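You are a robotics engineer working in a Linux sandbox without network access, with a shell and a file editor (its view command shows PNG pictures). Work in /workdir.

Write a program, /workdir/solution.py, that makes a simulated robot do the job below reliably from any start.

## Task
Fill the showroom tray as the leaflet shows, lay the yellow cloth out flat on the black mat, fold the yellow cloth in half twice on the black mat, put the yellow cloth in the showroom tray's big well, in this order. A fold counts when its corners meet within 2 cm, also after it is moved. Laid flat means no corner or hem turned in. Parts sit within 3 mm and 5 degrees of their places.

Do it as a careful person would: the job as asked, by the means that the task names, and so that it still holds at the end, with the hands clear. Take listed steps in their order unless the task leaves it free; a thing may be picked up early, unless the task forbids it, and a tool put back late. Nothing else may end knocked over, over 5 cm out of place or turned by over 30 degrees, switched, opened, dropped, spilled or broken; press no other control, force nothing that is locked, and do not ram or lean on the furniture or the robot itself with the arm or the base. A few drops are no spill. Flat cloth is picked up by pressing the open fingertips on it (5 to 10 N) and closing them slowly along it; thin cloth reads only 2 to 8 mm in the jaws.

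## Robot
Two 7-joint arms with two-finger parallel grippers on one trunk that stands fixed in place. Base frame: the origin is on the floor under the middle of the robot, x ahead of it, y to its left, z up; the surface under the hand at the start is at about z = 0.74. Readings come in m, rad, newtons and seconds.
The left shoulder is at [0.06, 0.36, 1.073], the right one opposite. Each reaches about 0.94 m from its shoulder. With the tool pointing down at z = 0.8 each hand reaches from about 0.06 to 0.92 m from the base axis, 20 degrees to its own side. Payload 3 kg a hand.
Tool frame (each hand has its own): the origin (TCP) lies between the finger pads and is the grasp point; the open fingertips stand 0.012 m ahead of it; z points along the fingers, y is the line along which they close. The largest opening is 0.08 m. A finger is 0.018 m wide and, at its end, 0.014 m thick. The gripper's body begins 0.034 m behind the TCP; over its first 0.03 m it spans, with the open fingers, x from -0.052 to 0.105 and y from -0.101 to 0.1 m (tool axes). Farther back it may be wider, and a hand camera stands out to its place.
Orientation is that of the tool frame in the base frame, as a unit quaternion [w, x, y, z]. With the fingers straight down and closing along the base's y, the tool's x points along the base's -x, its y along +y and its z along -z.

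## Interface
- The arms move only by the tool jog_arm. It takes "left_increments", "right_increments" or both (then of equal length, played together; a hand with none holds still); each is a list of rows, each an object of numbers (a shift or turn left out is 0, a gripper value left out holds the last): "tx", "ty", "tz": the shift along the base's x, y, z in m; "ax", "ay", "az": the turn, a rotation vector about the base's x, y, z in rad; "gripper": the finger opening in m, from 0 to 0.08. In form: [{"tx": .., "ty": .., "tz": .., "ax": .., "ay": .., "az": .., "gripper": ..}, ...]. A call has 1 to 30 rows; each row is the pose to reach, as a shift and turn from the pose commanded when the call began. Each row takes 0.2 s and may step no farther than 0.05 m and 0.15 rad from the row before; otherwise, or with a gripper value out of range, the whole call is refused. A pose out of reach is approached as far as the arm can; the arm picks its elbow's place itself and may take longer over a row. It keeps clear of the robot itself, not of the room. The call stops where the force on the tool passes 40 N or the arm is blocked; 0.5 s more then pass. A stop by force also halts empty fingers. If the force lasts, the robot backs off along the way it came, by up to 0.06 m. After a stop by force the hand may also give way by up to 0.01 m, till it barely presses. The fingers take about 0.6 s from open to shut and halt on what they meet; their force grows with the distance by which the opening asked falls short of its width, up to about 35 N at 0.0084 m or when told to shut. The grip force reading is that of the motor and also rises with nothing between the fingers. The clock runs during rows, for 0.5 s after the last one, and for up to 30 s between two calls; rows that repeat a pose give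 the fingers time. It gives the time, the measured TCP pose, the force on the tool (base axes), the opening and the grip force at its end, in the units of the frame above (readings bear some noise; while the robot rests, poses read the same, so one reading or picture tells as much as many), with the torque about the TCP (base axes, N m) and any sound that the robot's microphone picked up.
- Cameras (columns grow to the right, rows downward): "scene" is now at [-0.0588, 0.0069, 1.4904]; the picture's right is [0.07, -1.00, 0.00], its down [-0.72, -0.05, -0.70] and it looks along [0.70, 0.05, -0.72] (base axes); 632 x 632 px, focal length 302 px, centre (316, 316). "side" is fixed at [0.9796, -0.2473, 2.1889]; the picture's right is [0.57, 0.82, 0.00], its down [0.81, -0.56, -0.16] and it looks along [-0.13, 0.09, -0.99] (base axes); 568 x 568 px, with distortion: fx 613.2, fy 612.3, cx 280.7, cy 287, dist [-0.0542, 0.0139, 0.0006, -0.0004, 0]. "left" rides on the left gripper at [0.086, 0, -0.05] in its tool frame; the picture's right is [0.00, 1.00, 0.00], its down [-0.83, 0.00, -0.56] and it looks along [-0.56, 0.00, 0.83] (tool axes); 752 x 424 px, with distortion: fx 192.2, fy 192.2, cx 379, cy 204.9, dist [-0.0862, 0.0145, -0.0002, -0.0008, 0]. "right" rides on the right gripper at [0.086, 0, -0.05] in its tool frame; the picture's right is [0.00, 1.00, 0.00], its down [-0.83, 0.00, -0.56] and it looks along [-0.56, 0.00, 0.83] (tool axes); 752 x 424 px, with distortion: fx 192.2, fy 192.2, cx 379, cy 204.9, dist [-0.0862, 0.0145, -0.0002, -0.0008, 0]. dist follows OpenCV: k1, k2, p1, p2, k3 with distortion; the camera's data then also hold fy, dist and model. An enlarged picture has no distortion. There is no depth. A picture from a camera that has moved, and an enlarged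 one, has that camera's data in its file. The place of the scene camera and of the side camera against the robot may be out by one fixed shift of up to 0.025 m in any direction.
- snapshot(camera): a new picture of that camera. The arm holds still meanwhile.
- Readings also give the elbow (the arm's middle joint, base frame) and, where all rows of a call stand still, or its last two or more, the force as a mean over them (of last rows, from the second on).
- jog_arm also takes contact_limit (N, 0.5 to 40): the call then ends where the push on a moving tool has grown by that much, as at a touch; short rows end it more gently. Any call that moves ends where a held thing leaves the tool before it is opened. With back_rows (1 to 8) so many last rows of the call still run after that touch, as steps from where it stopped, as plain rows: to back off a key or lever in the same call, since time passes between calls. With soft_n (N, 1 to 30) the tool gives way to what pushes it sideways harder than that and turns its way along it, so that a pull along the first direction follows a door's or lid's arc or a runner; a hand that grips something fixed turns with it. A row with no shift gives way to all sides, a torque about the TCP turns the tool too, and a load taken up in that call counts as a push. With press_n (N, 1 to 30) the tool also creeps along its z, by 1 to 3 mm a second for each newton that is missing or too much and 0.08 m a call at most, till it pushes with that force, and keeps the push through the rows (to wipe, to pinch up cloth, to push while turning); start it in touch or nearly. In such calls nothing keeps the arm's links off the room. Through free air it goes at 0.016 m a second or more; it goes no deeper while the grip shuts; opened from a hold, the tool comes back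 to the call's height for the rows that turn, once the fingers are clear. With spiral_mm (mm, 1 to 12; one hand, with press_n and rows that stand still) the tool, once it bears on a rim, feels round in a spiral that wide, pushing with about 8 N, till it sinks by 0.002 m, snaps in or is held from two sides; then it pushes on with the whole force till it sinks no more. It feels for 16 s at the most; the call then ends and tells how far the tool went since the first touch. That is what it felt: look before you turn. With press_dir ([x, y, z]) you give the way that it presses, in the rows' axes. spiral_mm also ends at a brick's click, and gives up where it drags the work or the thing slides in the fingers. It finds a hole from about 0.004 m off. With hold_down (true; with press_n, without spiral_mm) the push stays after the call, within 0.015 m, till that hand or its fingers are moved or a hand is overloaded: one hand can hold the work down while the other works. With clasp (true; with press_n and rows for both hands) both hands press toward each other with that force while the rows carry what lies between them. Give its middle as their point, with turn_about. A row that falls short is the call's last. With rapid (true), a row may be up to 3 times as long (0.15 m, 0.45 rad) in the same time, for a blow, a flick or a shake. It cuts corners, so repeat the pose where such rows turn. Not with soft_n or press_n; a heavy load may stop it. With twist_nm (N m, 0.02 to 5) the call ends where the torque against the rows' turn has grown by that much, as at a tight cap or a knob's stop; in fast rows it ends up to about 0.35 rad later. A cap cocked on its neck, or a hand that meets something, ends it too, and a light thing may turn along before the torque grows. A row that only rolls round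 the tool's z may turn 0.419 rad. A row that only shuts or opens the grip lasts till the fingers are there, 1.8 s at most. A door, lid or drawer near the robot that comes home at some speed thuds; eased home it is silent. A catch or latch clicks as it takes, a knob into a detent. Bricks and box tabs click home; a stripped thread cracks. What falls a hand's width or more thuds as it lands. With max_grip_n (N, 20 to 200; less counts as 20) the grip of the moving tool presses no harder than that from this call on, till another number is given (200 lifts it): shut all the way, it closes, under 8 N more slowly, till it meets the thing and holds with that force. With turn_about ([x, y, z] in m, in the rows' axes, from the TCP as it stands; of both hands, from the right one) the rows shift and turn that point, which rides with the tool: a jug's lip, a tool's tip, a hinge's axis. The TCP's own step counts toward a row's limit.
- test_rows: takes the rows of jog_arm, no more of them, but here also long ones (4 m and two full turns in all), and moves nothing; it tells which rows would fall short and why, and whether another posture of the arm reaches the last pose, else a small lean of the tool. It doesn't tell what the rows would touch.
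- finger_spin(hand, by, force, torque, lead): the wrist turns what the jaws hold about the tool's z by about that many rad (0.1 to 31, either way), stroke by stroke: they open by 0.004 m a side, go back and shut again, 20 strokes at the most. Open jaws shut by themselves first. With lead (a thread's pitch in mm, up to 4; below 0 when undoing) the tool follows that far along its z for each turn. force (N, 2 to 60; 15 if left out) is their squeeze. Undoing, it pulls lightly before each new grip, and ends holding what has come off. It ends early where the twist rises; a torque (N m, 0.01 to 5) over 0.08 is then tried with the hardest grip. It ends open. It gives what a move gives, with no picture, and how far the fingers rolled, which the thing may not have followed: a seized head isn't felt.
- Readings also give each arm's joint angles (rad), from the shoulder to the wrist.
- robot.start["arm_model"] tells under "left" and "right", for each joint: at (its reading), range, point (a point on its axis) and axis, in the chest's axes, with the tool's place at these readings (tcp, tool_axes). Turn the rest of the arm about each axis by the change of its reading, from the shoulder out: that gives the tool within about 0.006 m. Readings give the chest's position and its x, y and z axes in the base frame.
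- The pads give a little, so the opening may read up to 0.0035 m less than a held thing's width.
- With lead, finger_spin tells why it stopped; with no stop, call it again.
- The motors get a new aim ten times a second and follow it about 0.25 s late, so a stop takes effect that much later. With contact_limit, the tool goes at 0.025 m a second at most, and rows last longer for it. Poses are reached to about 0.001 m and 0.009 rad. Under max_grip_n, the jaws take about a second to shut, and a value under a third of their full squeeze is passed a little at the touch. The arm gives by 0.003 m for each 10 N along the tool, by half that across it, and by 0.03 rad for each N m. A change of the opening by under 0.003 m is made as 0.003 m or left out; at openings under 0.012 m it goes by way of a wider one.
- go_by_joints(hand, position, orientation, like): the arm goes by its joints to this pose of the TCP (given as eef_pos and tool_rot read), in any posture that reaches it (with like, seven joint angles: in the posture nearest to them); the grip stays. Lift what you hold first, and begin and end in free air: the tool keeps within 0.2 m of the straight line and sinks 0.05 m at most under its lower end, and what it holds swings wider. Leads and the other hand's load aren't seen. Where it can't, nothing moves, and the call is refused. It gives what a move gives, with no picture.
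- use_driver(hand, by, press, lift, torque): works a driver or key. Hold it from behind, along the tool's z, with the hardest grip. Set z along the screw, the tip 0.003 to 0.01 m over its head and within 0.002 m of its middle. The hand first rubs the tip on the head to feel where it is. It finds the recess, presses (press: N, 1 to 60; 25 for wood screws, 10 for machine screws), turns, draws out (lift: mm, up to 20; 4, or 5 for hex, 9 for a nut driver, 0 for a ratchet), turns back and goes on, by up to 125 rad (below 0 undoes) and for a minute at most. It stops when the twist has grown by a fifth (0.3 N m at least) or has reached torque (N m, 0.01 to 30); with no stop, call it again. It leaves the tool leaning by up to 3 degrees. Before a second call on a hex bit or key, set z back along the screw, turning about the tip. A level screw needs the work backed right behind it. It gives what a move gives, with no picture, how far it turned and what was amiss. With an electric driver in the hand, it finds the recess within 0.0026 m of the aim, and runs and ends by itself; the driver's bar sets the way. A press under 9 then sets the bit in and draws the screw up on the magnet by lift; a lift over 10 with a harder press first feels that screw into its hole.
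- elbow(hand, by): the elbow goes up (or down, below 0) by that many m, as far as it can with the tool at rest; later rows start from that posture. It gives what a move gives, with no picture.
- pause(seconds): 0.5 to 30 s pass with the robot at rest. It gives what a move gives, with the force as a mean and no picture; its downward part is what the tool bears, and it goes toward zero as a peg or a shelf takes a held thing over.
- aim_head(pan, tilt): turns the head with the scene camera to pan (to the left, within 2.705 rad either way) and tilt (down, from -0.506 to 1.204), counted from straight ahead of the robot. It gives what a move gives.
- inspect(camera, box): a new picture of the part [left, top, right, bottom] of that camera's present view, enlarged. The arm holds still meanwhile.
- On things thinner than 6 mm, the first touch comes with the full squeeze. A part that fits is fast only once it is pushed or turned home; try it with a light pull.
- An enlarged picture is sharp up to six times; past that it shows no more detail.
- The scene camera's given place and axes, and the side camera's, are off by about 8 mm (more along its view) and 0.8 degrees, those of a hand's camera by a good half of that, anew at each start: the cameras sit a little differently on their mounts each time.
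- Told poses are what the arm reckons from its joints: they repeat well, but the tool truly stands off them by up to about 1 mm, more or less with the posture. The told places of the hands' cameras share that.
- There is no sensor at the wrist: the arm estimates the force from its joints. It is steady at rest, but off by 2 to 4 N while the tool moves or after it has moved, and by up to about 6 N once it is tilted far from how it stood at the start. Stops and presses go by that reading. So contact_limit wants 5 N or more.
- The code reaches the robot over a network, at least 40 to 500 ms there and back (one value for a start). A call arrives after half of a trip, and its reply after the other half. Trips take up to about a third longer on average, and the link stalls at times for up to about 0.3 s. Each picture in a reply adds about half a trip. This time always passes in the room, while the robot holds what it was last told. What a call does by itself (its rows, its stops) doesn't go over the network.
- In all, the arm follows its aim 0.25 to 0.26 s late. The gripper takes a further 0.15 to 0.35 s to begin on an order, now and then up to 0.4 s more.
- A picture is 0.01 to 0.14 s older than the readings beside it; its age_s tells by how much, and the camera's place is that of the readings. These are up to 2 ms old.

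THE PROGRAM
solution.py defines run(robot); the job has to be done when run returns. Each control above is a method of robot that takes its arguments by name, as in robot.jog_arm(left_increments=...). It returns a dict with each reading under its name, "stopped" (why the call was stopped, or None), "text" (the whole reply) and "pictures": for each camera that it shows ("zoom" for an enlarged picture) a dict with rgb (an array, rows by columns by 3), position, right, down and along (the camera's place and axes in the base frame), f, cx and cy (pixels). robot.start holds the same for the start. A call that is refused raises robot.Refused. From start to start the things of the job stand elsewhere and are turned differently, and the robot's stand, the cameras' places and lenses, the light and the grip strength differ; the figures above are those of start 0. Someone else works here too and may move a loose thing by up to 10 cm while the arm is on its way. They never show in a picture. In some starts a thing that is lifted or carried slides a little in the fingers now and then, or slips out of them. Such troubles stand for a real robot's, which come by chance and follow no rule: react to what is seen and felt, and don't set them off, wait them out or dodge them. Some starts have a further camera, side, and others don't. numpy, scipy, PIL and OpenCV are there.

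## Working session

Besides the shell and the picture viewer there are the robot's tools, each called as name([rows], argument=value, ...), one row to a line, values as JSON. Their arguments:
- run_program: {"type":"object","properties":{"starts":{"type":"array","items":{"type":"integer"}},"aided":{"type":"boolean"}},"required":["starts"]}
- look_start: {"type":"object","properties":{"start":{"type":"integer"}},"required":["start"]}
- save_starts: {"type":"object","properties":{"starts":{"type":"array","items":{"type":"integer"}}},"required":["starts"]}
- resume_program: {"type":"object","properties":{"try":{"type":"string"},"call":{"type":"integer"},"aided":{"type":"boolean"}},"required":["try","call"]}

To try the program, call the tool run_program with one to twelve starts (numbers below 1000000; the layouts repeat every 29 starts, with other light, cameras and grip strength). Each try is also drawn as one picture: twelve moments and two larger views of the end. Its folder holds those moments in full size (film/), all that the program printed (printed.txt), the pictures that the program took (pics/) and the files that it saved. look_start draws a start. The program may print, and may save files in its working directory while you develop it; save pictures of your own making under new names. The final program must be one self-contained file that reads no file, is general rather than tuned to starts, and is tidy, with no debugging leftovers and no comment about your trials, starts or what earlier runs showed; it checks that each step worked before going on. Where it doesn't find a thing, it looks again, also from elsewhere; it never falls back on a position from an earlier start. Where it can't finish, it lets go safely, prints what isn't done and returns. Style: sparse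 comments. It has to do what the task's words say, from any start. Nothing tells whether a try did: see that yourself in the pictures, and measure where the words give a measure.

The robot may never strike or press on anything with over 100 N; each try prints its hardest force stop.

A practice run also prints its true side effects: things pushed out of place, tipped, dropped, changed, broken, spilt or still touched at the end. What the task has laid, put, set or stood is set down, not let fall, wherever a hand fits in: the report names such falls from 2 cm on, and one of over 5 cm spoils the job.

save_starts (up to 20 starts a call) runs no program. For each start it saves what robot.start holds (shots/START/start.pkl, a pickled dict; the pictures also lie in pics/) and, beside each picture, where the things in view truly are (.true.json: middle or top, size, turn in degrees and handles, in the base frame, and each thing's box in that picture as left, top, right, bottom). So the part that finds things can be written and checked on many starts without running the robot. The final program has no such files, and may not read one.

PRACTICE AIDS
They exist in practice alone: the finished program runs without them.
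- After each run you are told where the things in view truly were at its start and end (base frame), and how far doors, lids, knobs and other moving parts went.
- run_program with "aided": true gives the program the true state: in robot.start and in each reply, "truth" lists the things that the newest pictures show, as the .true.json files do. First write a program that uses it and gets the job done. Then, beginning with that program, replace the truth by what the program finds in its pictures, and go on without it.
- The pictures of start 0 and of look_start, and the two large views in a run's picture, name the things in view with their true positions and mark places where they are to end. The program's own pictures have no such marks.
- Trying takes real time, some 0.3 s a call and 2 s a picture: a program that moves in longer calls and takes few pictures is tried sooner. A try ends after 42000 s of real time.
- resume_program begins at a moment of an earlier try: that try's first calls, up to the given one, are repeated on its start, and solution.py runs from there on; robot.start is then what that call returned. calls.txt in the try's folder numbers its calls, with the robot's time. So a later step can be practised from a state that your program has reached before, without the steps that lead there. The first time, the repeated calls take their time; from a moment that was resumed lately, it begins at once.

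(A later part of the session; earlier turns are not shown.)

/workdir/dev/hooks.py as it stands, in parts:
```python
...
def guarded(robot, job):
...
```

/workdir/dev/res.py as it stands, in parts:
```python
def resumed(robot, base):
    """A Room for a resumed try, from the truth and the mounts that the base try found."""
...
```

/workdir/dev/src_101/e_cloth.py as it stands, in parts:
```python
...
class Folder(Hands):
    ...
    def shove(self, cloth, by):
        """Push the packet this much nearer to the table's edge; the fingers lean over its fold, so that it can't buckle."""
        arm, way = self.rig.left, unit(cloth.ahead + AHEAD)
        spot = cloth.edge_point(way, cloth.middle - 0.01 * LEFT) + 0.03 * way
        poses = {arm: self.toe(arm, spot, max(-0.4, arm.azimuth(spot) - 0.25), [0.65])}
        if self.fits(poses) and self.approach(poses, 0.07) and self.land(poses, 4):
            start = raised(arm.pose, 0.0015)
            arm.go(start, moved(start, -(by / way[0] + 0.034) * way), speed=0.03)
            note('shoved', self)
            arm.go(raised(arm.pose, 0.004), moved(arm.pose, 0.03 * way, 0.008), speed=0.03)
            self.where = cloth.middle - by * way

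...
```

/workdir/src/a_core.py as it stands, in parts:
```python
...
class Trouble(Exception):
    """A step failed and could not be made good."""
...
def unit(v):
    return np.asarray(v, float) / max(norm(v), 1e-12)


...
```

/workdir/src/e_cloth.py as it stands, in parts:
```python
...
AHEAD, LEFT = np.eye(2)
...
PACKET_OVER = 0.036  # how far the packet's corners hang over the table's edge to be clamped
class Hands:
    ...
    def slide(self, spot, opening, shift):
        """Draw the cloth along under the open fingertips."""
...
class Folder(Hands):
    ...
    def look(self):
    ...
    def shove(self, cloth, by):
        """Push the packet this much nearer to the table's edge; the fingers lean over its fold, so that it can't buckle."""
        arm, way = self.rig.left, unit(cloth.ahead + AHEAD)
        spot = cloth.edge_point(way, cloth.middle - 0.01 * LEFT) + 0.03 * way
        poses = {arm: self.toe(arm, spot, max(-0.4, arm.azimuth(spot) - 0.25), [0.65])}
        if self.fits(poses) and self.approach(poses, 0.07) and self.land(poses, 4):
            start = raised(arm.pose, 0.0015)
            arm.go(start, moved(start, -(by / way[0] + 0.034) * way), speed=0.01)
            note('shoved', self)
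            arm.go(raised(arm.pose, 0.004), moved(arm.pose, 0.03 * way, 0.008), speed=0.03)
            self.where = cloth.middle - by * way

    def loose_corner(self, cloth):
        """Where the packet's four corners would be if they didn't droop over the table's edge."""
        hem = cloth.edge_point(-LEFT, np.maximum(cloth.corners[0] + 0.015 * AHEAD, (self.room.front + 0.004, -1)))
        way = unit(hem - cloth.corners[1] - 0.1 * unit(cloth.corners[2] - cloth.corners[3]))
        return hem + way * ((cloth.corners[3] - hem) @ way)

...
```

```bash
cd /workdir && cat src/d_tray.py
```

```text
# ---------------------------------------------------------------- filling the tray

PITCHES = np.array([0, 0.2, 0.35, 0.5, 0.65, 0.8])
IN_HAND = np.array([0.003, 0.0003, 0.003, 0.005, 0.01, 0.005])
PIVOTED = np.array([0.008, 0.0003, 0.008, 0.005, 0.2, 0.005])


def turns_of(kind):
    return np.arange(24) * math.pi / 12 if kind.round else np.arange(4) * math.pi / 2


def span(kind, turn):
    """Width between the jaws when the hand is turned by this against the thing."""
    core = kind.half[:2] - kind.radius
    return 0.019 if kind is BOTTLE else round(2 * (kind.radius + core @ np.abs(along(turn))[::-1]), 4)


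def hold_poses(arm, kind, pos, yaw):
    """Hand poses for an upright thing, by turn and pitch; low things are held clear of the pockets' rims."""
    turn, pitch = np.meshgrid(turns_of(kind), PITCHES, indexing='ij')
    if kind.tall:
        ahead, rise = 0 * pitch, kind.half[2] - (0.012 if kind is PACK else 0.007) + 0 * pitch
    else:
        ahead = 0.006 * pitch * np.cos(pitch) - TIP * np.sin(pitch)
        rise = kind.rim + 0.0008 - kind.half[2] + 0.009 * np.sin(pitch) + TIP * np.cos(pitch)
    yaw = yaw + turn
    return arm.unwrap(np.stack([pos[0] + ahead * np.cos(yaw), pos[1] + ahead * np.sin(yaw), pos[2] + rise,
                                yaw, pitch, 0 * yaw], -1))


def mismatch(part, goal):
    """Distance and turn of a part against its place."""
    period = {PACK: math.pi, WATCH: 2 * math.pi}.get(part.kind, 1e-9)
    return norm(part.pos - goal.pos), abs(wrap(part.yaw - goal.yaw, period))


def next_feeler(tries):
    """Where the pocket most likely is, given these (offset, height) misses; close to it a part sinks into the chamfer."""
    if not tries:
        return np.zeros(2)
    spots = 0.001 * lattice(np.arange(-5, 5.1, 0.5), np.arange(-4, 4.1, 0.5))
    offsets, heights = map(np.array, zip(*tries))
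    off = np.abs(spots[:, None] - offsets).max(-1)
    rims = heights + np.clip(0.0024 - off, 0, 0.0018)
    rims -= rims.sum(1, keepdims=True) / (len(tries) + 1)
    cost = ((spots / [0.002, 0.0016]) ** 2).sum(1) + np.minimum((rims / 0.0006) ** 2, 5).sum(1) + 8 * (off < 0.0009).sum(1)
    return spots[np.argmin(cost)]


def failures(failed, arm, poses):
    """How often this arm has already failed at about these poses."""
    return sum(np.linalg.norm((poses - pose) * [1, 1, 1, 0.03, 0.03, 0], axis=-1) < 0.012
               for other, pose in failed if other is arm)


class Holds:
    """The ways in which a hand may hold a part at one place: their merits, and the loose parts in their way."""

    def __init__(self, room, arm, part, place, skew, margin, failed):
        self.arm, self.part, self.place, self.skew = arm, part, place, skew
        self.poses = poses = hold_poses(arm, part.kind, place.pos, place.yaw + skew)
        self.openings = np.array([span(part.kind, turn + skew) + margin for turn in turns_of(part.kind)])
        gaps = {}
        for opening in set(self.openings):
            rows = self.openings == opening
            for owner, gap in room.gaps(arm, poses[rows], opening, [p for p in room.parts if p is not part]).items():
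                gaps.setdefault(owner, np.zeros(poses.shape[:2]))[rows] = gap.reshape(-1, len(PITCHES))
        slack = np.minimum(arm.slack(poses), arm.slack(raised(poses, 0.09)))
        slack[np.linalg.norm(poses[..., :2] - room.berth(room.rig.other(arm))[:2], axis=-1) < 0.26] = -1
        blocked = np.array([gap <= 0.002 for gap in gaps.values()])
        loose = np.array([owner is not None and not owner.placed for owner in gaps])
        nearest = np.where(blocked, 0.008, list(gaps.values())).min(0, initial=0.008)
        merit = nearest + 0.3 * np.minimum(slack, 0.03) - 0.006 * PITCHES
        merit -= 0.4 * failures(failed, arm, poses) + 1.5 * (arm.bend(poses) < 0.1)
        self.merit = np.where((slack > 0.004) & ~blocked[~loose].any(0), merit, -np.inf)
        self.owners, self.blocked = [owner for owner, free in zip(gaps, loose) if free], np.moveaxis(blocked[loose], 0, -1)

    def ways(self, put=None):
        """The best hold for each set of blockers, best first; with put, holds that serve at both places."""
        merit, blocked = self.merit[:, None], self.blocked[:, None]
        if put:
            index = np.arange(len(merit))
            alike = (index[:, None] - index) % {PACK: 2, WATCH: 4}.get(self.part.kind, 1) == 0
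            swing = np.abs(self.poses[:, None, :, 3] - put.poses[..., 3])
            merit = np.where(alike[..., None], merit + put.merit - 0.001 * swing, -np.inf)
            blocked = blocked | put.blocked
        merit, ways = merit - blocked.sum(-1), {}
        for i, j, p in zip(*np.unravel_index(np.argsort(-merit, axis=None)[:np.isfinite(merit).sum()], merit.shape)):
            crowd = tuple(itertools.compress(self.owners, blocked[i, j, p]))
            if crowd not in ways:
                hands = [(self.arm, holds.poses[k, p], holds.openings[k]) for holds, k in ((self, i), (put, j)) if holds]
                width = span(self.part.kind, turns_of(self.part.kind)[i])
                ways[crowd] = Move(merit[i, j, p], crowd, hands, self.arm, self.part, width, self.skew, put and put.place)
            if not crowd:
                break
        return list(ways.values())

    def free(self, put=None):
        return next((move for move in self.ways(put) if not move.crowd), None)


Move = collections.namedtuple('Move', 'merit crowd hands arm part width skew goal')


class Filler:
    def __init__(self, room):
        self.room, self.rig = room, room.rig
        tray = room.tray

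        def place(kind, colour, xy):
            return Thing(kind, colour, tray.world(at(xy, kind.half[2])), tray.yaw - math.pi / 2)

        self.steps = [[place(CHARGER, 'blue', ring) for ring in RINGS[:4]],
                      [place(WATCH, colour, POCKETS[colour]) for colour in ORDER],
                      [place(PACK, colour, SLOTS[colour]) for colour in ORDER],
                      [place(BOTTLE, 'sky', RINGS[4])]]
        self.yard = cv2.convexHull(np.array([part.pos[:2] for part in room.parts], np.float32))
        self.failed, self.checked = [], None

    # -- planning

    def final(self, place):
        return any(place in step for step in self.steps)

    def holds(self, arm, part, place=None, skew=0):
        return Holds(self.room, arm, part, place or part, skew, 0.006 if self.final(place) else 0.011, self.failed)

    def grips(self, part):
        """The holds of both hands; askew to the part's sides only where no square one reaches it."""
        for size in (0, 0.2, 0.4, 0.6) * (not part.fallen):
            found = [self.holds(arm, part, skew=skew) for arm in self.rig.arms[::-1] for skew in {size, -size}]
            found = [holds for holds in found if np.isfinite(holds.merit).any()]
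            if found or part.kind.round:
                return found
        return []

    def spots(self, part):
        """Free places, the best first: the big well for tall parts, else roomy ones on the table."""
        room, height = self.room, part.kind.half[2]
        low, high = self.yard.min((0, 1)), self.yard.max((0, 1))
        spots = [at(xy, room.table + height) for xy in
                 itertools.product(np.arange(low[0], high[0], 0.02), np.arange(low[1], high[1], 0.02))
                 if cv2.pointPolygonTest(self.yard, tuple(map(float, xy)), True) > 0.01 and room.off_mat(xy) > 0.005]
        spots += list(room.tray.world(lattice((-0.055, 0), (-0.055, 0, 0.055), [height])))
        others = [other for other in room.parts if other is not part]

        def merit(spot):
            far = [(norm((other.pos - spot)[:2]), other) for other in others]
            if min(d for d, _ in far) < 0.048 or norm(spot - part.pos) < 0.005:
                return -1
            clash = [d for d, other in far if not other.placed and other.kind.tall != part.kind.tall]
            return min(clash + [0.14]) + 0.3 * min(0.08, *(d for d, _ in far)) - 0.03 * norm(spot - part.pos) + \
                0.2 * (part.kind.tall and self.in_well(spot))

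        return sorted((spot for spot in spots if merit(spot) > 0), key=merit, reverse=True)

    def in_well(self, pos):
        return np.abs((pos - self.room.tray.pos) @ self.room.tray.rot)[:2].max() < 0.085

    def aside(self, part, put=None, spared=()):
        """A move to a free spot, clear of the spared hand poses, from which the right hand gets the part (to put)."""
        right = self.rig.right
        yaws = [0.0] if part.kind.round else np.arange(0, math.pi * (1 + (part.kind is WATCH)), math.pi / 6)
        for take in self.grips(part):
            moves, tried = [], set()
            for rank, spot in enumerate(self.spots(part) if take.free() else []):
                for place in (Thing(part.kind, part.colour, spot, yaw) for yaw in yaws):
                    if any(self.room.gaps(hand, pose, opening, [place])[place][0] < 0.006
                           for hand, pose, opening in spared):
                        continue
                    move = take.free(self.holds(take.arm, part, place, take.skew))
                    then = move and next(iter(self.holds(right, part, place).ways(put)), None)
                    if then and not (put and then.crowd):
                        moves.append(move._replace(merit=move.merit + max(then.merit, -0.01) - 0.0002 * rank))
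                        tried.add(rank)
                if len(tried) >= (1 if self.in_well(spot) else 5):
                    break
            if moves:
                return max(moves, key=lambda move: move.merit)
        return None

    def clear(self, move, spared=(), depth=0):
        """A move that takes away one of the parts that block this one."""
        spared = [*spared, *move.hands]
        found = next(filter(None, (self.aside(blocker, spared=spared) for blocker in move.crowd)), None)
        if found or depth > 1:
            return found
        ways = [way for blocker in move.crowd for take in self.grips(blocker) for way in take.ways()
                if way.crowd and move.part not in way.crowd]
        ways = sorted(ways, key=lambda way: -way.merit)[:3]
        return next(filter(None, (self.clear(way, spared, depth + 1) for way in ways)), None)

    def crosswise(self, part):
        """Hand poses and widths for a fallen part, with the jaws across it and first near its top."""
        kind, top = part.kind, part.rot[:, 2]
        sides = [(unit(np.cross(UP, top)), span(kind, 0))] if kind.round else \
            [(part.rot[:, k], 2 * kind.half[k]) for k in np.argsort(np.abs(part.rot[2, :2])) if abs(part.rot[2, k]) < 0.75]
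        for end, (side, width), rise, pitch, sign in itertools.product(
                (1, 0, -1), sides, (0, 0.006, 0.011), (0, -0.2, -0.35, 0.3, 0.55), (1, -1)):
            ahead = unit(np.cross(UP, sign * side))
            rot = np.c_[ahead, sign * side, np.cross(ahead, sign * side)]
            grip = part.pos + end * top * (kind.half[2] - 0.01) - rise * rot[:, 2]
            grip[2] = max(grip[2], self.room.floor(grip[:2]) + 0.017)
            yield np.r_[grip, tool_angles(rot @ rot_vec([0, pitch, 0]), 0)], width

    def righting(self, move, tips, spots):
        """The move, ended at a free spot where the part stands (tip 0) or lies with its top toward the shoulder."""
        room, part, (arm, start, opening) = self.room, move.part, move.hands[0]
        rot, others = tool_rot(start[3:]), [other for other in room.parts if other is not part]
        ahead, _, down = part.rot[:, 2] @ rot
        for tip, spot, turn in itertools.product(tips, spots, (0, 0.5, -0.3, 1.0, 2.0, 3.0)):
            pitch = wrap(math.atan2(ahead, -down) + tip)
            if not -0.4 < pitch < (0.8 if tip else 1.4) or turn > 1 and (tip or pitch > 0.8) or \
                    tip and (self.in_well(spot) or any(norm(other.pos - spot) < 0.075 for other in others)):
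                continue
            angles = arm.azimuth(spot) + arm.side * turn + math.pi * (tip < 0), pitch, 0
            swing = tool_rot(angles) @ rot.T
            goal = Thing(part.kind, part.colour, spot).rest(swing @ part.rot, room.floor(spot[:2]))
            end = arm.unwrap(np.r_[goal.pos + swing @ (start[:3] - part.pos), angles])
            if arm.slack(end) > 0.03 and not failures(self.failed, arm, end) and room.gap(arm, end, opening, others)[0] > 0.003:
                ended = move._replace(hands=[move.hands[0], (arm, end, opening)], goal=goal)
                if self.carriage(ended, start):
                    return ended
        return None

    def raising(self, part):
        """A move that stands a fallen part up; else one that lays it handier, or clears the way to it."""
        room, moves = self.room, []
        others, spots = [other for other in room.parts if other is not part], self.spots(part)
        for (pose, width), arm in itertools.product(self.crosswise(part), self.rig.arms[::-1]):
            start, opening = arm.unwrap(pose), width + 0.011 + 0.02 * abs(pose[5])
            if min(arm.slack([start, raised(start, 0.09)])) > 0.004 and failures(self.failed, arm, start) < 2:
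                gaps = room.gaps(arm, start, opening, others)
                crowd = tuple(other for other in others if gaps[other][0] < 0.002)
                moves += [Move(0, crowd, [(arm, start, opening)], arm, part, width, 0, None)] * bool(gaps[None][0] > 0.001)
        high = [move for move in moves if (move.hands[0][1][:3] - part.pos) @ part.rot[:, 2] > 0.01]
        tries = [(move, [0]) for move in high] + [(move, [-QUARTER, QUARTER]) for move in moves]
        found = next(filter(None, (self.righting(move, tips, spots) for move, tips in tries if not move.crowd)), None)
        blocked = {move.crowd: move for move in moves[::-1] if move.crowd}
        return found or next(filter(None, (self.clear(blocked[crowd]) for crowd in sorted(blocked, key=len))), None)

    def plan(self, goals):
        right, options = self.rig.right, []
        for part in self.room.parts:
            goal = next((goal for goal in goals if (goal.kind, goal.colour) == (part.kind, part.colour)), None)
            if goal and not part.placed and not part.fallen and (part.button_known or part.kind is not WATCH):
                put = self.holds(right, part, goal)
                options += [(way.merit, way, None) for way in self.holds(right, part).ways(put)]
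                options += [(way.merit - 1.1 - 0.3 * (way.arm is not right), way, put) for take in self.grips(part)
                            for way in take.ways()]
                options += [(way.merit - 3, way, None) for way in put.ways() if way.crowd]
        for _, way, put in sorted(options, key=lambda option: -option[0])[:25]:
            move = self.clear(way) if way.crowd else self.aside(way.part, put) if put else way
            if move:
                return move
        moves = (self.aside(part) for part in self.room.parts
                 if part.kind.tall and not part.placed and not self.in_well(part.pos))
        return next((move for move in moves if move and self.in_well(move.goal.pos)), None)

    # -- looking

    def close_view(self, arm, part):
        return arm.camera.zoom(part.world(cube([0, 0, 0], part.kind.half + 0.012)))

    def read_button(self, watch):
        """Turn the watch head's frame so that its button is on the +x side."""
        room, arm = self.room, self.rig.right
        room.park(self.rig.left)
        sights = sorted(((side, swing) for side in (0, math.pi) for swing in (0, 0.5, -0.5)),
                        key=lambda s: abs(s[1]) + 0.5 * math.cos(watch.yaw + sum(s) - arm.azimuth(watch.pos)))
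        for side, swing in sights:
            eye = watch.pos + at(0.15 * along(watch.yaw + side + swing), 0.17)
            line = np.linspace(watch.pos, eye, 40)[:20]
            if any(box_gap((line - part.pos) @ part.rot, -part.kind.half, part.kind.half).min() < 0.01
                   for part in room.parts if part.kind.tall):
                continue
            if not room.aim(arm, watch.pos, [eye]):
                continue
            view, seen = self.close_view(arm, watch), copy.copy(watch)
            others = [part for part in room.parts if part is not watch]
            fit([seen], [view], others, reaches=(0.005, 0.003, 0.002, 0.001, 0.001))
            if seen.support < 0.4:
                return False
            side = button_side(view, seen, others)
            if side:
                watch.rot, watch.button_known = seen.rot @ rot_z(math.pi * (side < 0)), True
                return True
        return True

    def strays(self, arm):
        """The loose parts that the hand's camera should show, but that are no longer where they were."""
        room, view, gone = self.room, arm.camera.snap(), []
        for part in room.parts:
            others = [other for other in room.parts if other is not part]
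            pixels = view.project(part.world(part.kind.skin))
            if part.placed or norm(part.pos - view.eye) > 0.3 or not view.sees(pixels, 5).all() or \
                    sample(hidden_mask(view, part, others), pixels).mean() > 0.25:
                continue
            for close in (False, True):
                seen = copy.copy(part)
                fit([seen], [self.close_view(arm, part) if close else view], others, reaches=(0.004, 0.002, 0.001))
                if seen.support > 0.2 and norm(seen.pos - part.pos) < 0.006:
                    break
            else:
                gone.append(part)
        return gone

    def refind(self, parts):
        room = self.room
        room.parts = [part for part in room.parts if part not in parts]
        missing = room.survey([(part.kind, part.colour) for part in parts], [part.pos[:2] for part in parts])
        if missing:
            raise Trouble('not found: ' + ', '.join(str(Thing(kind, colour, UP)) for kind, colour in missing))

    # -- moving

    def carriage(self, move, start):
        """The lowest free way for the part, held at this pose, to its goal."""
        room, part, load = self.room, move.part, copy.copy(move.part)
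        rot = tool_rot(start[3:])
        load.pos, load.rot = (part.pos - start[:3] - 0.007 * part.kind.tall * UP) @ rot, rot.T @ part.rot
        _, end, opening = move.hands[1]
        heights = room.table + end[2] - room.floor(move.goal.pos[:2]) + np.array([0.02, 0.028, 0.037, 0.044, 0.055, 0.075, 0.1])
        others = [other for other in room.parts if other is not part]
        return room.route(move.arm, start, end, heights[heights > start[2] + 0.003], opening, others, load)

    def take(self, move):
        """Grip the part; tell the way to its goal if that worked."""
        room, arm, part = self.room, move.arm, move.part
        _, pose, opening = move.hands[0]
        way = self.carriage(move, pose)
        if not way or not room.travel(arm, level(pose, room.table + 0.105), opening):
            note('no way', bool(way))
            self.failed += [(arm, pose), (arm, move.hands[1][1])][:2 - bool(way)]
            return None
        gone = [] if self.checked is part else self.strays(arm)
        before, others = copy.copy(part), [other for other in room.parts if other is not part]
        fit([part], [self.close_view(arm, part)], others, reaches=(0.006, 0.004, 0.002, 0.001, 0.001))
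        self.checked = part if gone else None
        if part.support < 0.35 or gone:
            note('gone', *gone, part.support)
            self.refind(set(gone) | ({part} if part.support < 0.35 else set()))
            return None
        turn = part.rot @ before.rot.T
        if norm(part.pos - before.pos) > 0.003 or abs(heading(turn[:, 0])) > 0.1:
            note('moved', part.pos - before.pos)
            return None
        pose = np.r_[part.pos + turn @ (pose[:3] - before.pos), pose[3] + heading(turn[:, 0]), pose[4:]]
        if arm.go(level(pose, arm.pos[2] - 0.004), pose, speed=0.05, contact_limit=8):
            arm.grip(0.0, rows=1, max_grip_n=25)
            if move.width - 0.005 < arm.width < opening - 0.008:
                return [level(pose, way[0][2]), *way[1:]]
            note('bad grip', arm.width)
        self.let_go(arm, opening)
        self.failed.append((arm, pose))
        self.refind([part])
        return None

    def let_go(self, arm, opening):
        arm.grip(opening, rows=3)
        for _ in range(3):
            if arm.go(raised(arm.pose, 0.02), level(arm.pose, max(self.room.table + 0.115, arm.pos[2] + 0.03)), speed=0.12):
                break

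    def look_in_hand(self, arm, part):
        """See how the held part has slid or swung between the fingers."""
        view, seen = self.close_view(arm, part), copy.copy(part)
        fit([seen], [view], play=IN_HAND, frame=arm.rot, reaches=(0.008, 0.006, 0.004, 0.002, 0.001, 0.001))
        if part.kind.tall and seen.support < 0.55:
            guesses = []
            for swing, slide in itertools.product((0, 0.3, -0.3, 0.6, -0.6, 0.9, -0.9, 1.2, -1.2), (0.011, 0)):
                guess, turn = copy.copy(part), rot_vec(swing * arm.rot[:, 1])
                guess.pos, guess.rot = arm.pos + turn @ (part.pos - arm.pos) + slide * arm.rot[:, 2], turn @ part.rot
                guesses.append(guess)
            swung = best_fit(guesses, [view], (), PIVOTED, arm.rot)
            if swung.support > seen.support + 0.1:
                seen, part.rot = swung, swung.rot
        note('in hand', part, seen, arm)
        slide = (seen.pos - part.pos) * (seen.support > 0.35)
        part.pos = part.pos + slide * ramp(np.array([norm(slide[:2])] * 2 + [abs(slide[2])]), 0.0012, 0.0025)

    def lower(self, arm, part, goal):
        """Bring the held part down into its place; tell whether it went in, feeling about if it meets a rim."""
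        pose, before, tries = arm.pose, arm.pos, []
        foot = part.pos + (goal.rot[:, 2] - part.rot[:, 2]) * part.kind.half[2] * self.final(goal)
        offset = (foot - arm.pos) @ arm.rot * [1, 0, 1]
        while len(tries) < 12:
            feeler = next_feeler(tries)
            pose[:3] = goal.pos - tool_rot(pose[3:]) @ offset + rot_z(pose[3]) @ at(feeler, 0)
            above = raised(pose, part.kind.rim + 0.003)
            if tries:
                arm.go(level(arm.pose, max(arm.pos[2] + 0.002, above[2])), speed=0.03)
            if arm.go(level(pose, max(arm.pos[2] - 0.003, above[2])), above, speed=0.05, contact_limit=8):
                arm.go(pose, speed=0.012, contact_limit=6)
            note('lowered', part, arm.pos - pose[:3], feeler * 1000)
            height = arm.pos[2] - pose[2]
            if arm.lost or height < 0.55 * part.kind.rim or not self.final(goal):
                return True
            tries.append((feeler + ((arm.pos - pose[:3]) @ rot_z(pose[3]))[:2], height - part.kind.rim))
            if len(tries) > 1 and min(excess for _, excess in tries) > 0.005:
                break
        part.pos = part.pos + arm.pos - before
        return False

    def carry(self, arm, part, way):
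        """Take the held part along this way; tell whether it got there."""
        width, offset, turn = arm.width, (part.pos - arm.pos) @ arm.rot, arm.rot.T @ part.rot
        arrived = arm.go(way[0], speed=0.05) and arm.go(*way[1:], speed=0.06 if part.kind.tall else 0.11)
        part.pos, part.rot, part.sunk = arm.pos + arm.rot @ offset, arm.rot @ turn, 0.0
        if not arrived and not arm.lost and arm.width > width - 0.005:
            arm.go(raised(arm.pose, self.room.table + part.kind.half[2] - part.pos[2]), speed=0.03, contact_limit=7)
        return arrived and arm.width > width - 0.005

    def follow_tray(self, measured=None):
        riders = [part for part in self.room.parts if part is not measured and self.room.off_tray(part.pos[:2]) < 0]
        self.room.follow_tray(riders + [goal for step in self.steps for goal in step])

    def make(self, move):
        room, arm, part, goal = self.room, move.arm, move.part, move.goal
        way = self.take(move)
        if not way:
            return
        origin, opening, place = copy.copy(part), max(arm.width + 0.008, move.hands[1][2]), goal
        part.placed = False
        for _ in range(4):
            if not self.carry(arm, part, way):
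                note('carry failed', part, arm.width, self.rig.last['stopped'])
                self.failed += [(arm, move.hands[1][1])] * (not arm.lost)
                self.let_go(arm, move.hands[0][2])
                self.refind([part])
                return
            self.look_in_hand(arm, part)
            held = move._replace(hands=[(arm, arm.pose, opening)])
            rescue = part.rot[:, 2] @ place.rot[:, 2] < 0.99 and self.righting(held, [0, -QUARTER, QUARTER], self.spots(part))
            if rescue:
                note('move', rescue)
                place, way = rescue.goal, self.carriage(rescue, arm.pose)
                continue
            if self.lower(arm, part, place):
                break
            place, way = origin, way[::-1]
        self.let_go(arm, opening)
        part.pos, part.rot = place.pos.copy(), place.rot @ rot_z(move.skew / 2)
        part.sunk = (room.tray.pos[2] + part.kind.rim + 0.001) * self.final(place)
        fit([part], [self.close_view(arm, part)], room.parts, reaches=(0.006, 0.005, 0.003, 0.002, 0.001, 0.001))
        note('set down', part, place, mismatch(part, place))
        play = 0.0027 + 0.0018 * part.kind.tall
        if self.final(goal) and (place is not goal or mismatch(part, goal)[0] > 0.8 * play):
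            self.follow_tray(part)
        off, turned = mismatch(part, goal)
        if part.support < 0.3:
            self.refind([part])
        elif self.final(goal) and off < play and turned < 0.075:
            part.placed = goal

    def unseated(self):
        """The placed parts that a look from above no longer shows in their places."""
        room, gone = self.room, []
        self.follow_tray()
        views = [view for spot in ((0.17, -0.04), (0, -0.12))
                 for view in room.look_down(self.rig.right, room.tray.world(at(spot, 0))[:2], 0.14, 0.26 * UP)]
        for part in room.parts:
            seen = copy.copy(part)
            fit([seen], views, [other for other in room.parts if other is not part], reaches=(0.004, 0.002, 0.001))
            note('check', seen, part.placed)
            if seen.support < 0.25 or mismatch(seen, part.placed)[0] > 0.004 + 0.002 * part.kind.tall:
                gone.append(part)
        return gone

    def next_move(self, goals):
        fallen = [part for part in self.room.parts if part.fallen]
        if fallen:
            move = next(filter(None, map(self.raising, fallen)), None) or self.plan(goals)
        elif goals[0].kind is WATCH:
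            watches = [part for part in self.room.parts if part.kind is WATCH and not part.placed]
            if not any(watch.button_known for watch in watches):
                lost = [watch for watch in watches if not self.read_button(watch)]
                if lost:
                    return self.refind(lost)
            move = self.plan(goals) or self.aside(watches[0])
        else:
            move = self.plan(goals)
        if move is None:
            raise Trouble(f'no way to get at the {goals[0]}')
        return move

    def fill(self):
        for _ in range(40):
            filled = [part.placed for part in self.room.parts]
            goals = next(filter(None, ([goal for goal in step if goal not in filled] for step in self.steps)), None)
            if not goals:
                gone = self.unseated()
                if not gone:
                    return
                self.refind(gone)
                continue
            move = self.next_move(goals)
            if move:
                self.room.park(self.rig.other(move.arm))
                note('move', move)
                self.make(move)
        raise Trouble('the tray is not filled')
```

```bash
cd /workdir && cat src/c_room.py; sed -n 268,282p src/e_cloth.py; cat dev/m_cloth.py dev/tr.py
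```

```text
# ---------------------------------------------------------------- what is where, and ways through it

STOCK = [(PACK, colour) for colour in ORDER] + [(WATCH, colour) for colour in ORDER] + \
    [(CHARGER, 'blue')] * 4 + [(BOTTLE, 'sky')]
LENS_PLACE = np.array([0.086, 0, -0.05])
LENS_AXIS = np.array([-0.56, 0, 0.83])
LEAFLET_END, WALL = 0.45, -0.32


def walls(centre, half, radius, height):
    points = skin((*half, 0), radius)
    return np.unique(points[rim_distance(points[:, :2], half, radius) > -0.001], axis=0) + at(centre, height)


TRAY_SKIN = np.concatenate([lattice(np.linspace(-0.087, 0.25, 21), np.linspace(-0.168, 0.088, 16), [0]),
                            walls((0, 0), (0.087, 0.089), 0, 0.02), walls(RINGS[4], (0.017, 0.017), 0.017, 0.013),
                            *(walls(slot, (0.014, 0.022), 0, 0.013) for slot in SLOTS.values())])

# low and high corners of the boxes that make up one half of the hand, in its own frame
BODY = np.array([[[-0.052, 0, -0.126], [0.034, 0.101, -0.034]], [[0, 0, -0.086], [0.105, 0.028, -0.034]],
                 [[-0.058, 0, -0.24], [0.058, 0.058, -0.105]]])
FINGER = np.array([[[-0.009, 0, -0.002], [0.009, 0.015, TIP]], [[-0.0105, 0, -0.016], [0.0105, 0.02, -0.002]],
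                   [[-0.0105, 0, -0.034], [0.0105, 0.028, -0.016]]])
BODY_CORNERS = np.concatenate([lattice(box[:, 0], box[1, 1] * np.array([-1, 1]), box[:, 2]) for box in BODY])


def box_gap(points, low, high):
    gaps = [np.maximum(low[k] - points[..., k], points[..., k] - high[k]) for k in range(3)]
    return np.maximum(np.maximum(gaps[0], gaps[1]), gaps[2])


class Room:
    def __init__(self, rig):
        self.rig = rig
        self.table = 0.74
        self.tray = self.leaflet = self.mat = None
        self.parts, self.fronts = [], []

    # -- free space

    @property
    def front(self):
        """How far ahead the table begins."""
        return float(np.median(self.fronts or [self.mat.pos[0] - MAT.half[0] - 0.04]))

    def off_mat(self, xy):
        return rim_distance((xy - self.mat.pos[:2]) @ self.mat.rot[:2, :2], MAT.half, 0)

    def off_tray(self, xy):
        return rim_distance((xy - self.tray.pos[:2]) @ self.tray.rot[:2, :2] - PLATE_MIDDLE, PLATE_HALF, 0)

    def floor(self, xy):
        return self.table + TRAY_FLOOR * (self.off_tray(xy) < 0)

    def clearance(self, points):
        """How far these points keep from the table, and from the leaflet and the wall by the tray."""
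        gap = points[..., 2] - self.table - 0.002
        if self.fronts:
            gap = np.maximum(gap, self.front - 0.01 - points[..., 0])
        if self.leaflet:
            foot, normal = self.leaflet
            side = points[..., 1] - foot[1]
            gap = np.min([gap, np.maximum((points - foot) @ normal, side - LEAFLET_END), side - WALL], axis=0)
        return gap

    def gaps(self, arm, poses, opening, parts, load=None):
        """For each pose, how far the hand and its load keep from each of the parts, and (None) from the rest."""
        poses = np.asarray(poses, float).reshape(-1, 6)
        rots, wrist = tool_rot(poses[:, 3:]), arm.wrist(poses)
        corners = poses[:, None, :3] + BODY_CORNERS @ rots.transpose(0, 2, 1)
        rest = np.minimum(self.clearance(corners).min(1), self.clearance(wrist) - 0.07) - 0.005
        skins = {part: part.world(part.kind.skin) for part in parts}
        skins[None] = self.tray.world(TRAY_SKIN) if self.tray else np.zeros((1, 3))
        low, high = poses[:, :3].min(0) - [0.25, 0.25, 0.12], poses[:, :3].max(0) + 0.25
        gaps = {}
        for owner, points in skins.items():
            points = points[((points > low) & (points < high)).all(1)]
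            local = ((points - poses[:, None, :3]) @ rots).astype(np.float32)
            gap = np.linalg.norm(points[::4] - wrist[:, None], axis=-1).min(1, initial=1) - 0.07
            if load:
                gap = np.minimum(gap, box_gap((local - load.pos) @ load.rot, -load.kind.half, load.kind.half).min(1, initial=1))
            local[..., 1] = np.abs(local[..., 1])
            for box in np.r_[BODY, FINGER + [0, opening / 2, 0]].astype(np.float32):
                wide = 0.003 * bool(owner and owner.kind.tall and box[0, 2] < -0.05)
                gap = np.minimum(gap, box_gap(local, *box).min(1, initial=1) - wide)
            gaps[owner] = gap
        gaps[None] = np.minimum(gaps[None], rest)
        return gaps

    def gap(self, arm, poses, opening, parts=None, load=None):
        apart = np.linalg.norm(np.reshape(poses, (-1, 6))[:, :2] - self.rig.other(arm).pos[:2], axis=1) - 0.24
        return np.min([apart, *self.gaps(arm, poses, opening, self.parts if parts is None else parts, load).values()], axis=0)

    def route(self, arm, start, end, heights, *shape):
        """Stops from over the start to over the end, at the first of these heights that has a free way."""
        vias = lattice(np.arange(0.55, 0.9, 0.05), (start[1] + end[1]) / 2 + np.arange(-0.25, 0.26, 0.05), [0])[:, :2]
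        detour = np.linalg.norm(vias - start[:2], axis=1) + np.linalg.norm(vias - end[:2], axis=1)
        for z in heights:
            a, b = level(start, z), level(end, z)
            ways = [[a, b]]
            for via in vias[np.argsort(detour)][:25]:
                ways += [[a, np.r_[via, z, (a[3:] + b[3:]) / 2], b], [a, np.r_[via, a[2:]], np.r_[via, b[2:]], b]]
            needed = min(0.008, self.gap(arm, [a, b], *shape).min() - 0.001)
            spare, bend = min(0.008, arm.slack([a, b]).min() - 0.002), min(0.15, arm.bend([a, b]).min() - 0.1)
            if needed < 0.001:
                continue
            for way in ways:
                poses = np.concatenate([np.linspace(p, q, 1 + row_count(q - p, 0.05)) for p, q in zip(way, way[1:])])
                if arm.slack(poses).min() >= spare and arm.bend(poses).min() >= bend and \
                        all(self.gap(arm, some, *shape).min() >= needed for some in (poses[::5], poses)):
                    return way
        return None

    def travel(self, arm, end, opening=None):
        """Take the empty hand over everything to this pose."""
        self.untwist(arm)
        z = max(min(arm.pos[2], end[2]), self.table + 0.11)
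        way = self.route(arm, arm.pose, end, (z, z + 0.05, z + 0.1), opening or arm.opening)
        if way is None:
            return False
        if arm.pos[2] < way[0][2] - 0.002:
            if not arm.go(way[0]):
                return False
        return arm.go(*way[1:-1], *([way[-1]] if end[2] < way[-1][2] - 0.002 else []), end, opening=opening)

    def untwist(self, arm):
        """Bring a shoulder or wrist that has wound itself up back into the plain posture."""
        joints = arm.read('joint angles')
        if abs(joints[2]) > 1.2 or abs(joints[4]) > 1.6 or arm.angles[1] > 1:
            high = level(arm.pose, max(arm.pos[2], self.table + 0.24))
            arm.go(high)
            high[:2], high[4:] = arm.shoulder[:2] + 0.62 * along(arm.azimuth(high)), 0
            try:
                arm.settle(high)
            except self.rig.robot.Refused:
                pass

    def berth(self, arm):
        return np.array([0.6, 0.55 if arm.side > 0 else self.tray.pos[1] - 0.06, self.table + 0.24])

    def park(self, arm):
        end = np.r_[self.berth(arm), 0, 0, 0]
        end[3] = arm.azimuth(end) + arm.side * np.clip(arm.side * (arm.angles[0] - arm.azimuth(arm.pos)), 0, 4.5)
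        if norm(arm.pos - end[:3]) > 0.02:
            self.travel(arm, end)

    # -- looking

    def aim(self, arm, target, eyes, opening=None, yaws=np.arange(24) * math.pi / 12):
        """Put the hand's camera at the first of these places from which it can face the target."""
        for eye in eyes:
            angles = lattice(yaws, (0, 0.2, 0.4, 0.6, 0.75), [0])
            rots = tool_rot(angles)
            poses = arm.unwrap(np.c_[eye - rots @ LENS_PLACE, angles])
            off = np.arccos(np.clip(rots @ LENS_AXIS @ unit(target - eye), -1, 1))
            good = (off < 0.3) & (arm.slack(poses) > 0.012) & (poses[:, 2] > self.table + 0.1) & \
                (arm.bend(poses) > 0.25) & (self.gap(arm, poses, 0.08) > 0.008)
            cost = np.where(good, off + 0.15 * np.abs(poses[:, 3] - arm.angles[0]), np.inf)
            if good.any() and self.travel(arm, poses[np.argmin(cost)], opening):
                return True
        return False

    def look_down(self, arm, spot, half, over=0.3 * UP):
        target = at(spot, self.table)
        back = at(unit(arm.shoulder[:2] - target[:2]), 0)
        if self.aim(arm, target, [target + over + back * d for d in (0, 0.05, 0.1, 0.18, 0.26)], opening=0.08):
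            return [arm.camera.zoom(cube(target, [half, half, 0]))]
        return []

    def find_tray(self):
        """Find the tray, and from several sides of it the right camera's mount error."""
        rig, arm = self.rig, self.rig.right
        balance(rig.head.whole or rig.head.snap())
        self.park(rig.left)
        for spot in ((0.74, -0.33), (0.72, -0.15), (0.6, -0.4), (0.7, 0.05)):
            self.aim(arm, at(spot, self.table), [at(spot, self.table + 0.32) - [0.1, 0, 0]])
            balance(arm.camera.snap())
            self.tray = find_tray(arm.camera.whole, self.table, tray_kind(FLOORS.values()))
            if self.tray:
                break
        else:
            raise Trouble('the tray was not found')
        self.tray.pos[2] = self.table + TRAY_FLOOR
        self.leaflet = self.tray.world([0.255, 0, 0]), self.tray.rot @ [-0.9, 0, 0.44]
        views = [arm.camera.whole]
        self.tray.pos[2] = self.touch(arm, self.tray.world([0, -0.02, 0]), self.tray.yaw - math.pi / 2)
        self.table = self.tray.pos[2] - TRAY_FLOOR
        for marks, turn, out in ((FLOORS, 0, 0.03), (LABELS, 0, 0.04), (LABELS, -1, 0.06), (FLOORS, -1, 0.12),
                                 (FLOORS, -2, 0.12), (FLOORS, -2, -0.01), (FLOORS, -3, 0.1), (LABELS, -3, 0.06)):
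            row, yaw = self.tray.world([mark[0] for mark in marks.values()]).reshape(-1, 3), self.tray.yaw + turn * QUARTER
            eye = row.mean(0) + at(out * along(yaw), 0.18)
            if self.aim(arm, row.mean(0), [eye - [back, 0, 0] for back in (0, 0.02, 0.05)], yaws=yaw + np.array([0, -0.3, 0.3])):
                views.append(arm.camera.zoom(row + cube([0, 0, 0], 0.012)[:, None]))
        self.tray.kind = tray_kind([*FLOORS.values(), *LABELS.values()])
        fit([self.tray], views, cameras=[arm.camera], reaches=(0.012, 0.012, 0.008, 0.005, 0.003, 0.002, 0.001, 0.001))
        if self.tray.support < 0.7:
            raise Trouble('the tray could not be measured')

    def follow_tray(self, riders):
        """Measure the tray again; if it has slid, the riders go along with it."""
        arm, old = self.rig.right, copy.copy(self.tray)
        covered = {(part.kind, part.colour) for part in self.parts if self.off_tray(part.pos[:2]) < 0}
        seen = copy.copy(old)
        seen.kind = tray_kind([PLATE] + [marks[colour] for kind, marks in ((WATCH, FLOORS), (PACK, LABELS))
                                         for colour in ORDER if (kind, colour) not in covered])
        views = self.look_down(arm, old.world(at(PLATE_MIDDLE, 0))[:2], 0.18)
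        fit([seen], views, self.parts, reaches=(0.012, 0.008, 0.005, 0.003, 0.002, 0.001))
        if seen.support < 0.5:
            seen = find_tray(arm.camera.snap(), self.table, seen.kind)
            if seen is None:
                return
            seen.pos[2] = old.pos[2]
            fit([seen], views, reaches=(0.005, 0.003, 0.002, 0.001))
        note('tray', seen, old)
        if np.linalg.norm(seen.world(PLATE[0]) - old.world(PLATE[0]), axis=1).max() > 0.0028:
            for thing in [self.tray, *riders]:
                thing.pos, thing.rot = seen.world((thing.pos - old.pos) @ old.rot), seen.rot @ old.rot.T @ thing.rot

    def touch(self, arm, spot, yaw):
        """The height of the surface at this spot, by feel."""
        pose = arm.unwrap(np.r_[spot + (TIP + 0.035) * UP, yaw, 0, 0])
        self.travel(arm, pose, 0.04)
        arm.go(raised(pose, -0.027), speed=0.025, contact_limit=6)
        for _ in range(3):
            before = arm.pos[2]
            arm.grip(0.04, rows=6, press_n=6)
            if before - arm.pos[2] < 0.002:
                break
        height = arm.pos[2] - TIP
        arm.go(raised(pose, 0.05), opening=0.08)
        return height

    def find_leaflet(self):
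        arm, views = self.rig.right, []
        for side in (-0.1, 0.02, -0.04, 0.1):
            if self.aim(arm, self.tray.world([0.1, side, 0]), [self.tray.world([0.1, side, 0.28])],
                        yaws=self.tray.yaw + np.array([-1.3, 1.3])):
                views.append(arm.camera.snap())
            found = len(views) > 1 and find_leaflet(views[-2:], self.tray, self.table)
            if found:
                self.leaflet = found
                return

    def survey(self, wanted, near=()):
        """Find the wanted parts afresh: near these places, then beside the tray, then all over the table."""
        origin = self.tray.pos[:2]
        rounds = [[xy + side for xy in near for side in ((0.04, 0.03), (-0.04, -0.03))],
                  origin + [(0.17, 0.17), (0.15, 0.32), (0.05, 0.34), (-0.05, 0.33), (-0.03, 0.17)],
                  origin + [(0.07, 0.2), (0, 0), (0.17, -0.02), (0.07, -0.12), (0, 0.46), (0.18, 0.44), (0.1, 0.6)]]
        wanted, views, spots = list(wanted), [], []
        for stops in rounds:
            for spot in stops:
                views += self.look_over(spot)
                spots.append(spot)
            for kind, colour in dict.fromkeys(wanted * bool(views)):
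                box = np.min(spots, axis=0) - 0.13, np.max(spots, axis=0) + 0.13
                for part in find_parts(kind, colour, views, self.floor, box, self.parts, wanted.count((kind, colour))):
                    if part.fallen or part.support < 0.55 or \
                            sum(view.sees(view.project(part.world(kind.skin))).all() for view in views) < 1 + kind.tall:
                        close = [view for over in ((0.06, 0, 0.26), (-0.06, 0.07, 0.26), (-0.06, -0.07, 0.26))
                                 for view in self.look_over(part.pos[:2], 0.08, np.array(over))]
                        views, box = views + close, (part.pos[:2] - 0.03, part.pos[:2] + 0.03)
                        part = next(iter(find_parts(kind, colour, close or views, self.floor, box, self.parts)), None)
                    if part:
                        if part.fallen and kind is PACK:
                            label_up(views, part)
                        self.parts.append(part)
                        wanted.remove((kind, colour))
            if not wanted:
                break
        for part in self.parts:
            seen = copy.copy(part)
            fit([seen], views, [other for other in self.parts if other is not part], reaches=(0.003, 0.002, 0.001))
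            if seen.support > 0.5 and not part.placed:
                part.pos, part.rot = seen.pos, seen.rot
        return wanted

    def look_over(self, spot, half=0.11, over=0.3 * UP):
        """A view from above, by the right hand where it gets there."""
        for arm in self.rig.arms[::-1]:
            if norm(spot - arm.shoulder[:2]) < 0.93:
                self.park(self.rig.other(arm))
                views = self.look_down(arm, spot, half, over)
                if views:
                    return views
        return []

    def calibrate(self):
        """Find the mount errors of the head's and the left hand's cameras from the parts."""
        rig = self.rig
        middle = np.mean([part.pos for part in self.parts], axis=0)
        self.park(rig.right)
        calibrate(rig.head, [rig.head.zoom([part.pos + cube([0, 0, 0], 0.04) for part in self.parts])],
                  self.parts, self.floor)
        views = []
        target = at(middle[:2] + [-0.02, 0.06], self.table)
        for offset in ((-0.1, 0.1, 0.24), (0.02, 0.2, 0.22), (0, 0.04, 0.26)):
            back = at(unit(rig.left.shoulder[:2] - target[:2]), 0)
            if self.aim(rig.left, target, [target + offset + back * d for d in (0, 0.04, 0.08, 0.14)]):
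                if not views:
                    balance(rig.left.camera.snap())
                views.append(rig.left.camera.zoom(cube(target, [0.12, 0.12, 0])))
        if views:
            calibrate(rig.left.camera, views, self.parts, self.floor)
        self.park(rig.left)

    def find_mat(self):
        rig, area = self.rig, self.tray.world([0.1, 0.57, -TRAY_FLOOR])
        self.mat = find_mat([rig.head.zoom(cube(area, [0.3, 0.35, 0]))], self.tray, self.table)
        if self.mat is None and self.look_down(rig.left, area[:2], 0.3):
            self.mat = find_mat([rig.left.camera.snap()], self.tray, self.table)
        if self.mat is None:
            raise Trouble('the mat was not found')

    def follow(self, grips, origin, way, *path):
        """Carry the cloth through these steps: distance that way from the origin, rise, and tilt of the hands."""
        return all(self.carry(grips, origin + ahead * way, rise, tilt * at(perp(way), 0), speed=0.08) for ahead, rise, tilt in path)

    def clamp(self, spot):
        """Take all layers that overhang the table's edge here between the level fingers of the right hand."""
        arm, brink = self.rig.right, np.array([self.room.front - 0.003, spot[1]])
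        way_in = [self.held({arm: (-np.array(short), CLAMP)}, brink, rise, tilt * LEVEL)[arm] for *short, rise, tilt in WAY_IN]
        if arm.go(*way_in[:-1], speed=0.12, opening=0.08) and arm.go(way_in[-1], speed=0.04, contact_limit=12):
            note('open', self)
            # The lower finger draws back as it rises, so that it lifts the drooping corners without turning them under.
            self.jaws([arm], np.linspace(0.075, 0.02, 12), at(spot - brink, 0.008))
            self.jaws([arm], (0.015, 0.01, 0.005, 0, 0, 0))
            note('open', self)

def gaps4():
    c = SPY[0].own(); return np.round([norm(c[i] - c[j]) * 1000 for i, j in ((0, 1), (1, 2), (2, 3), (3, 0), (0, 2), (1, 3))]).astype(int)
_note = note
def note(tag, *a):
    if tag == 'look':
        o, F = a; c = SPY[0].cloth
        print('%.0f' % SPY[0].t, 'LOOK f%d' % F.folds, '%.0f%%' % (o.area / 0.000729), 'at', np.round(o.middle * 1000).astype(int), 'sides', np.round(o.sides * 1000).astype(int), 'diag', np.round(np.linalg.norm(o.corners[:2] - o.corners[2:], axis=1) * 1000).astype(int), 'dent %.0f bulge %.0f short %.0f' % (o.dent * 1000, o.bulge * 1000, o.shortfall() * 1000), '| open', c['lies_open'], 'gaps', gaps4(), 'top', c['top_z'], *([np.round(SPY[0].own() * 1000).astype(int).tolist()] if F.folds else []))
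        top('%d' % SPY[0].t, o); STUCK.append(SPY[0].t)
        if len(STUCK) > 3 and STUCK[-1] == STUCK[-3]: raise Trouble('stuck')
        if len(STUCK) >= LIMIT[0]: raise Trouble('limit')
    elif tag == 'hanging':
        SHOTS.append(a[0].rgb[..., ::-1].copy()); sheet()
    elif tag == 'corner':
        v, near, c = a; im = v.rgb[..., ::-1].copy(); cv2.circle(im, tuple(int(x) for x in v.project(at(c, 0.744))), 6, (0, 0, 255), 2)
        SHOTS.append(im); sheet(); print('    corner', np.round(c * 1000), 'expected', np.round(near * 1000), np.round(SPY[0].own() * 1000).astype(int).tolist())
    elif tag == 'under':
        SHOTS.append(a[0].rgb[:, 164:588, ::-1].copy()); sheet(); print('    under %.2f' % a[1], gaps4())
    elif tag in ('shoved', 'open'):
        if 'trace' in globals(): trace(tag, a[0], a[0].rig.left.camera if tag == 'shoved' else a[0].rig.right.camera)
    elif tag == 'landed':
        LAND.append('%.0f:' % a[0] + ','.join('%.1f/%.1f' % (arm.read('ft_force')[2], 1000 * (arm.pos[2] - p[2])) for arm, p in a[1].items()))
    elif tag == 'pinched':
        print('    pinched', *a, '|', *LAND); LAND.clear()
    else: _note(tag, *a)
def wrapped(name):
    plain = getattr(Folder, name)
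    def f(self, *a, **k):
        print('%.0f' % SPY[0].t, ' >', name, *[np.round(x, 3) for x in a if isinstance(x, np.ndarray)]); r = plain(self, *a, **k)
        if STOP and name == STOP[0]: self.look(); raise Trouble('stop')
        return r
    setattr(Folder, name, f)
LAND = []; LIMIT = [32]; STOP = []; STUCK = []
for _n in ('spread', 'move', 'fetch', 'fold_once', 'fold_again', 'shove', 'stow'): wrapped(_n)

def trace(tag, F, cam=None):
    arm = F.rig.right
    v = cam.snap() if cam else F.rig.head.zoom(cube(at(F.grips([a for a in F.rig.arms if a.opening < 0.05] or [arm])[0], 0.81), [0.08, 0.12, 0.09]))
    im = v.rgb[..., ::-1].copy()
    if cam: im = im[100:, 214:538].copy()
    cv2.putText(im, '%s %.0f' % (tag, SPY[0].t), (5, 30), 0, 1.0, (0, 0, 255), 2); SHOTS.append(im); sheet()
    print('%.0f' % SPY[0].t, '  ', tag, np.round(SPY[0].own() * 1000).astype(int).tolist(), 'max', gaps4().max(), [a.width for a in F.rig.arms])
```

```bash
cd /workdir && python3 - <<'E'
import sys; sys.path.insert(0,'.')
from dev.ed import sub
sub('src/e_cloth.py', ("* way), speed=0.01)", "* way), speed=0.03)"))
E
cat > dev/w2.py <<'E'

def _no(self, *a): raise Trouble('undone')
Folder.spread = Folder.fetch = _no
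MOMENTS = {1269: 186, 844: 187}
def job(robot):
    room = resumed(robot, MOMENTS[min(MOMENTS, key=lambda t: abs(t - SPY[0].t))]); F = Folder(room); F.where = np.array([0.665, 0.168]); F.folds = 2
    o = F.look(); arm = F.rig.right
    by = PACKET_OVER + F.loose_corner(o)[0] - room.front
    way = unit(o.ahead + AHEAD); shift = -by / way[0] * way
    spot = o.middle.copy(); spot += way * (room.front + 0.016 + by - spot[0]) / way[0]
    print('slide', spot, shift, o.middle)
    F.slide(spot, 0.07, shift); F.where = o.middle + shift; F.look()
    return 'done'
def run(robot): guarded(robot, job)
E
dev/mk.sh m_cloth tr w2; cat dev/r.sh; ls runs 2>/dev/null | tail -3; ls
```

```text
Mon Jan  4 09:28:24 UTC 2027
#!/bin/bash
cd /workdir; date; r=$(ls -d runs/* | tail -1); echo $r; grep -v 'as much as was asked' $r/log.txt | cut -c1-420; tail -n 1 $r/calls.txt; cp $r/sheet.png tmp/m1.png
106_start186
106_start187
107_start186
__pycache__
dev
pics
runs
shots
solution.py
src
start0
tmp
```

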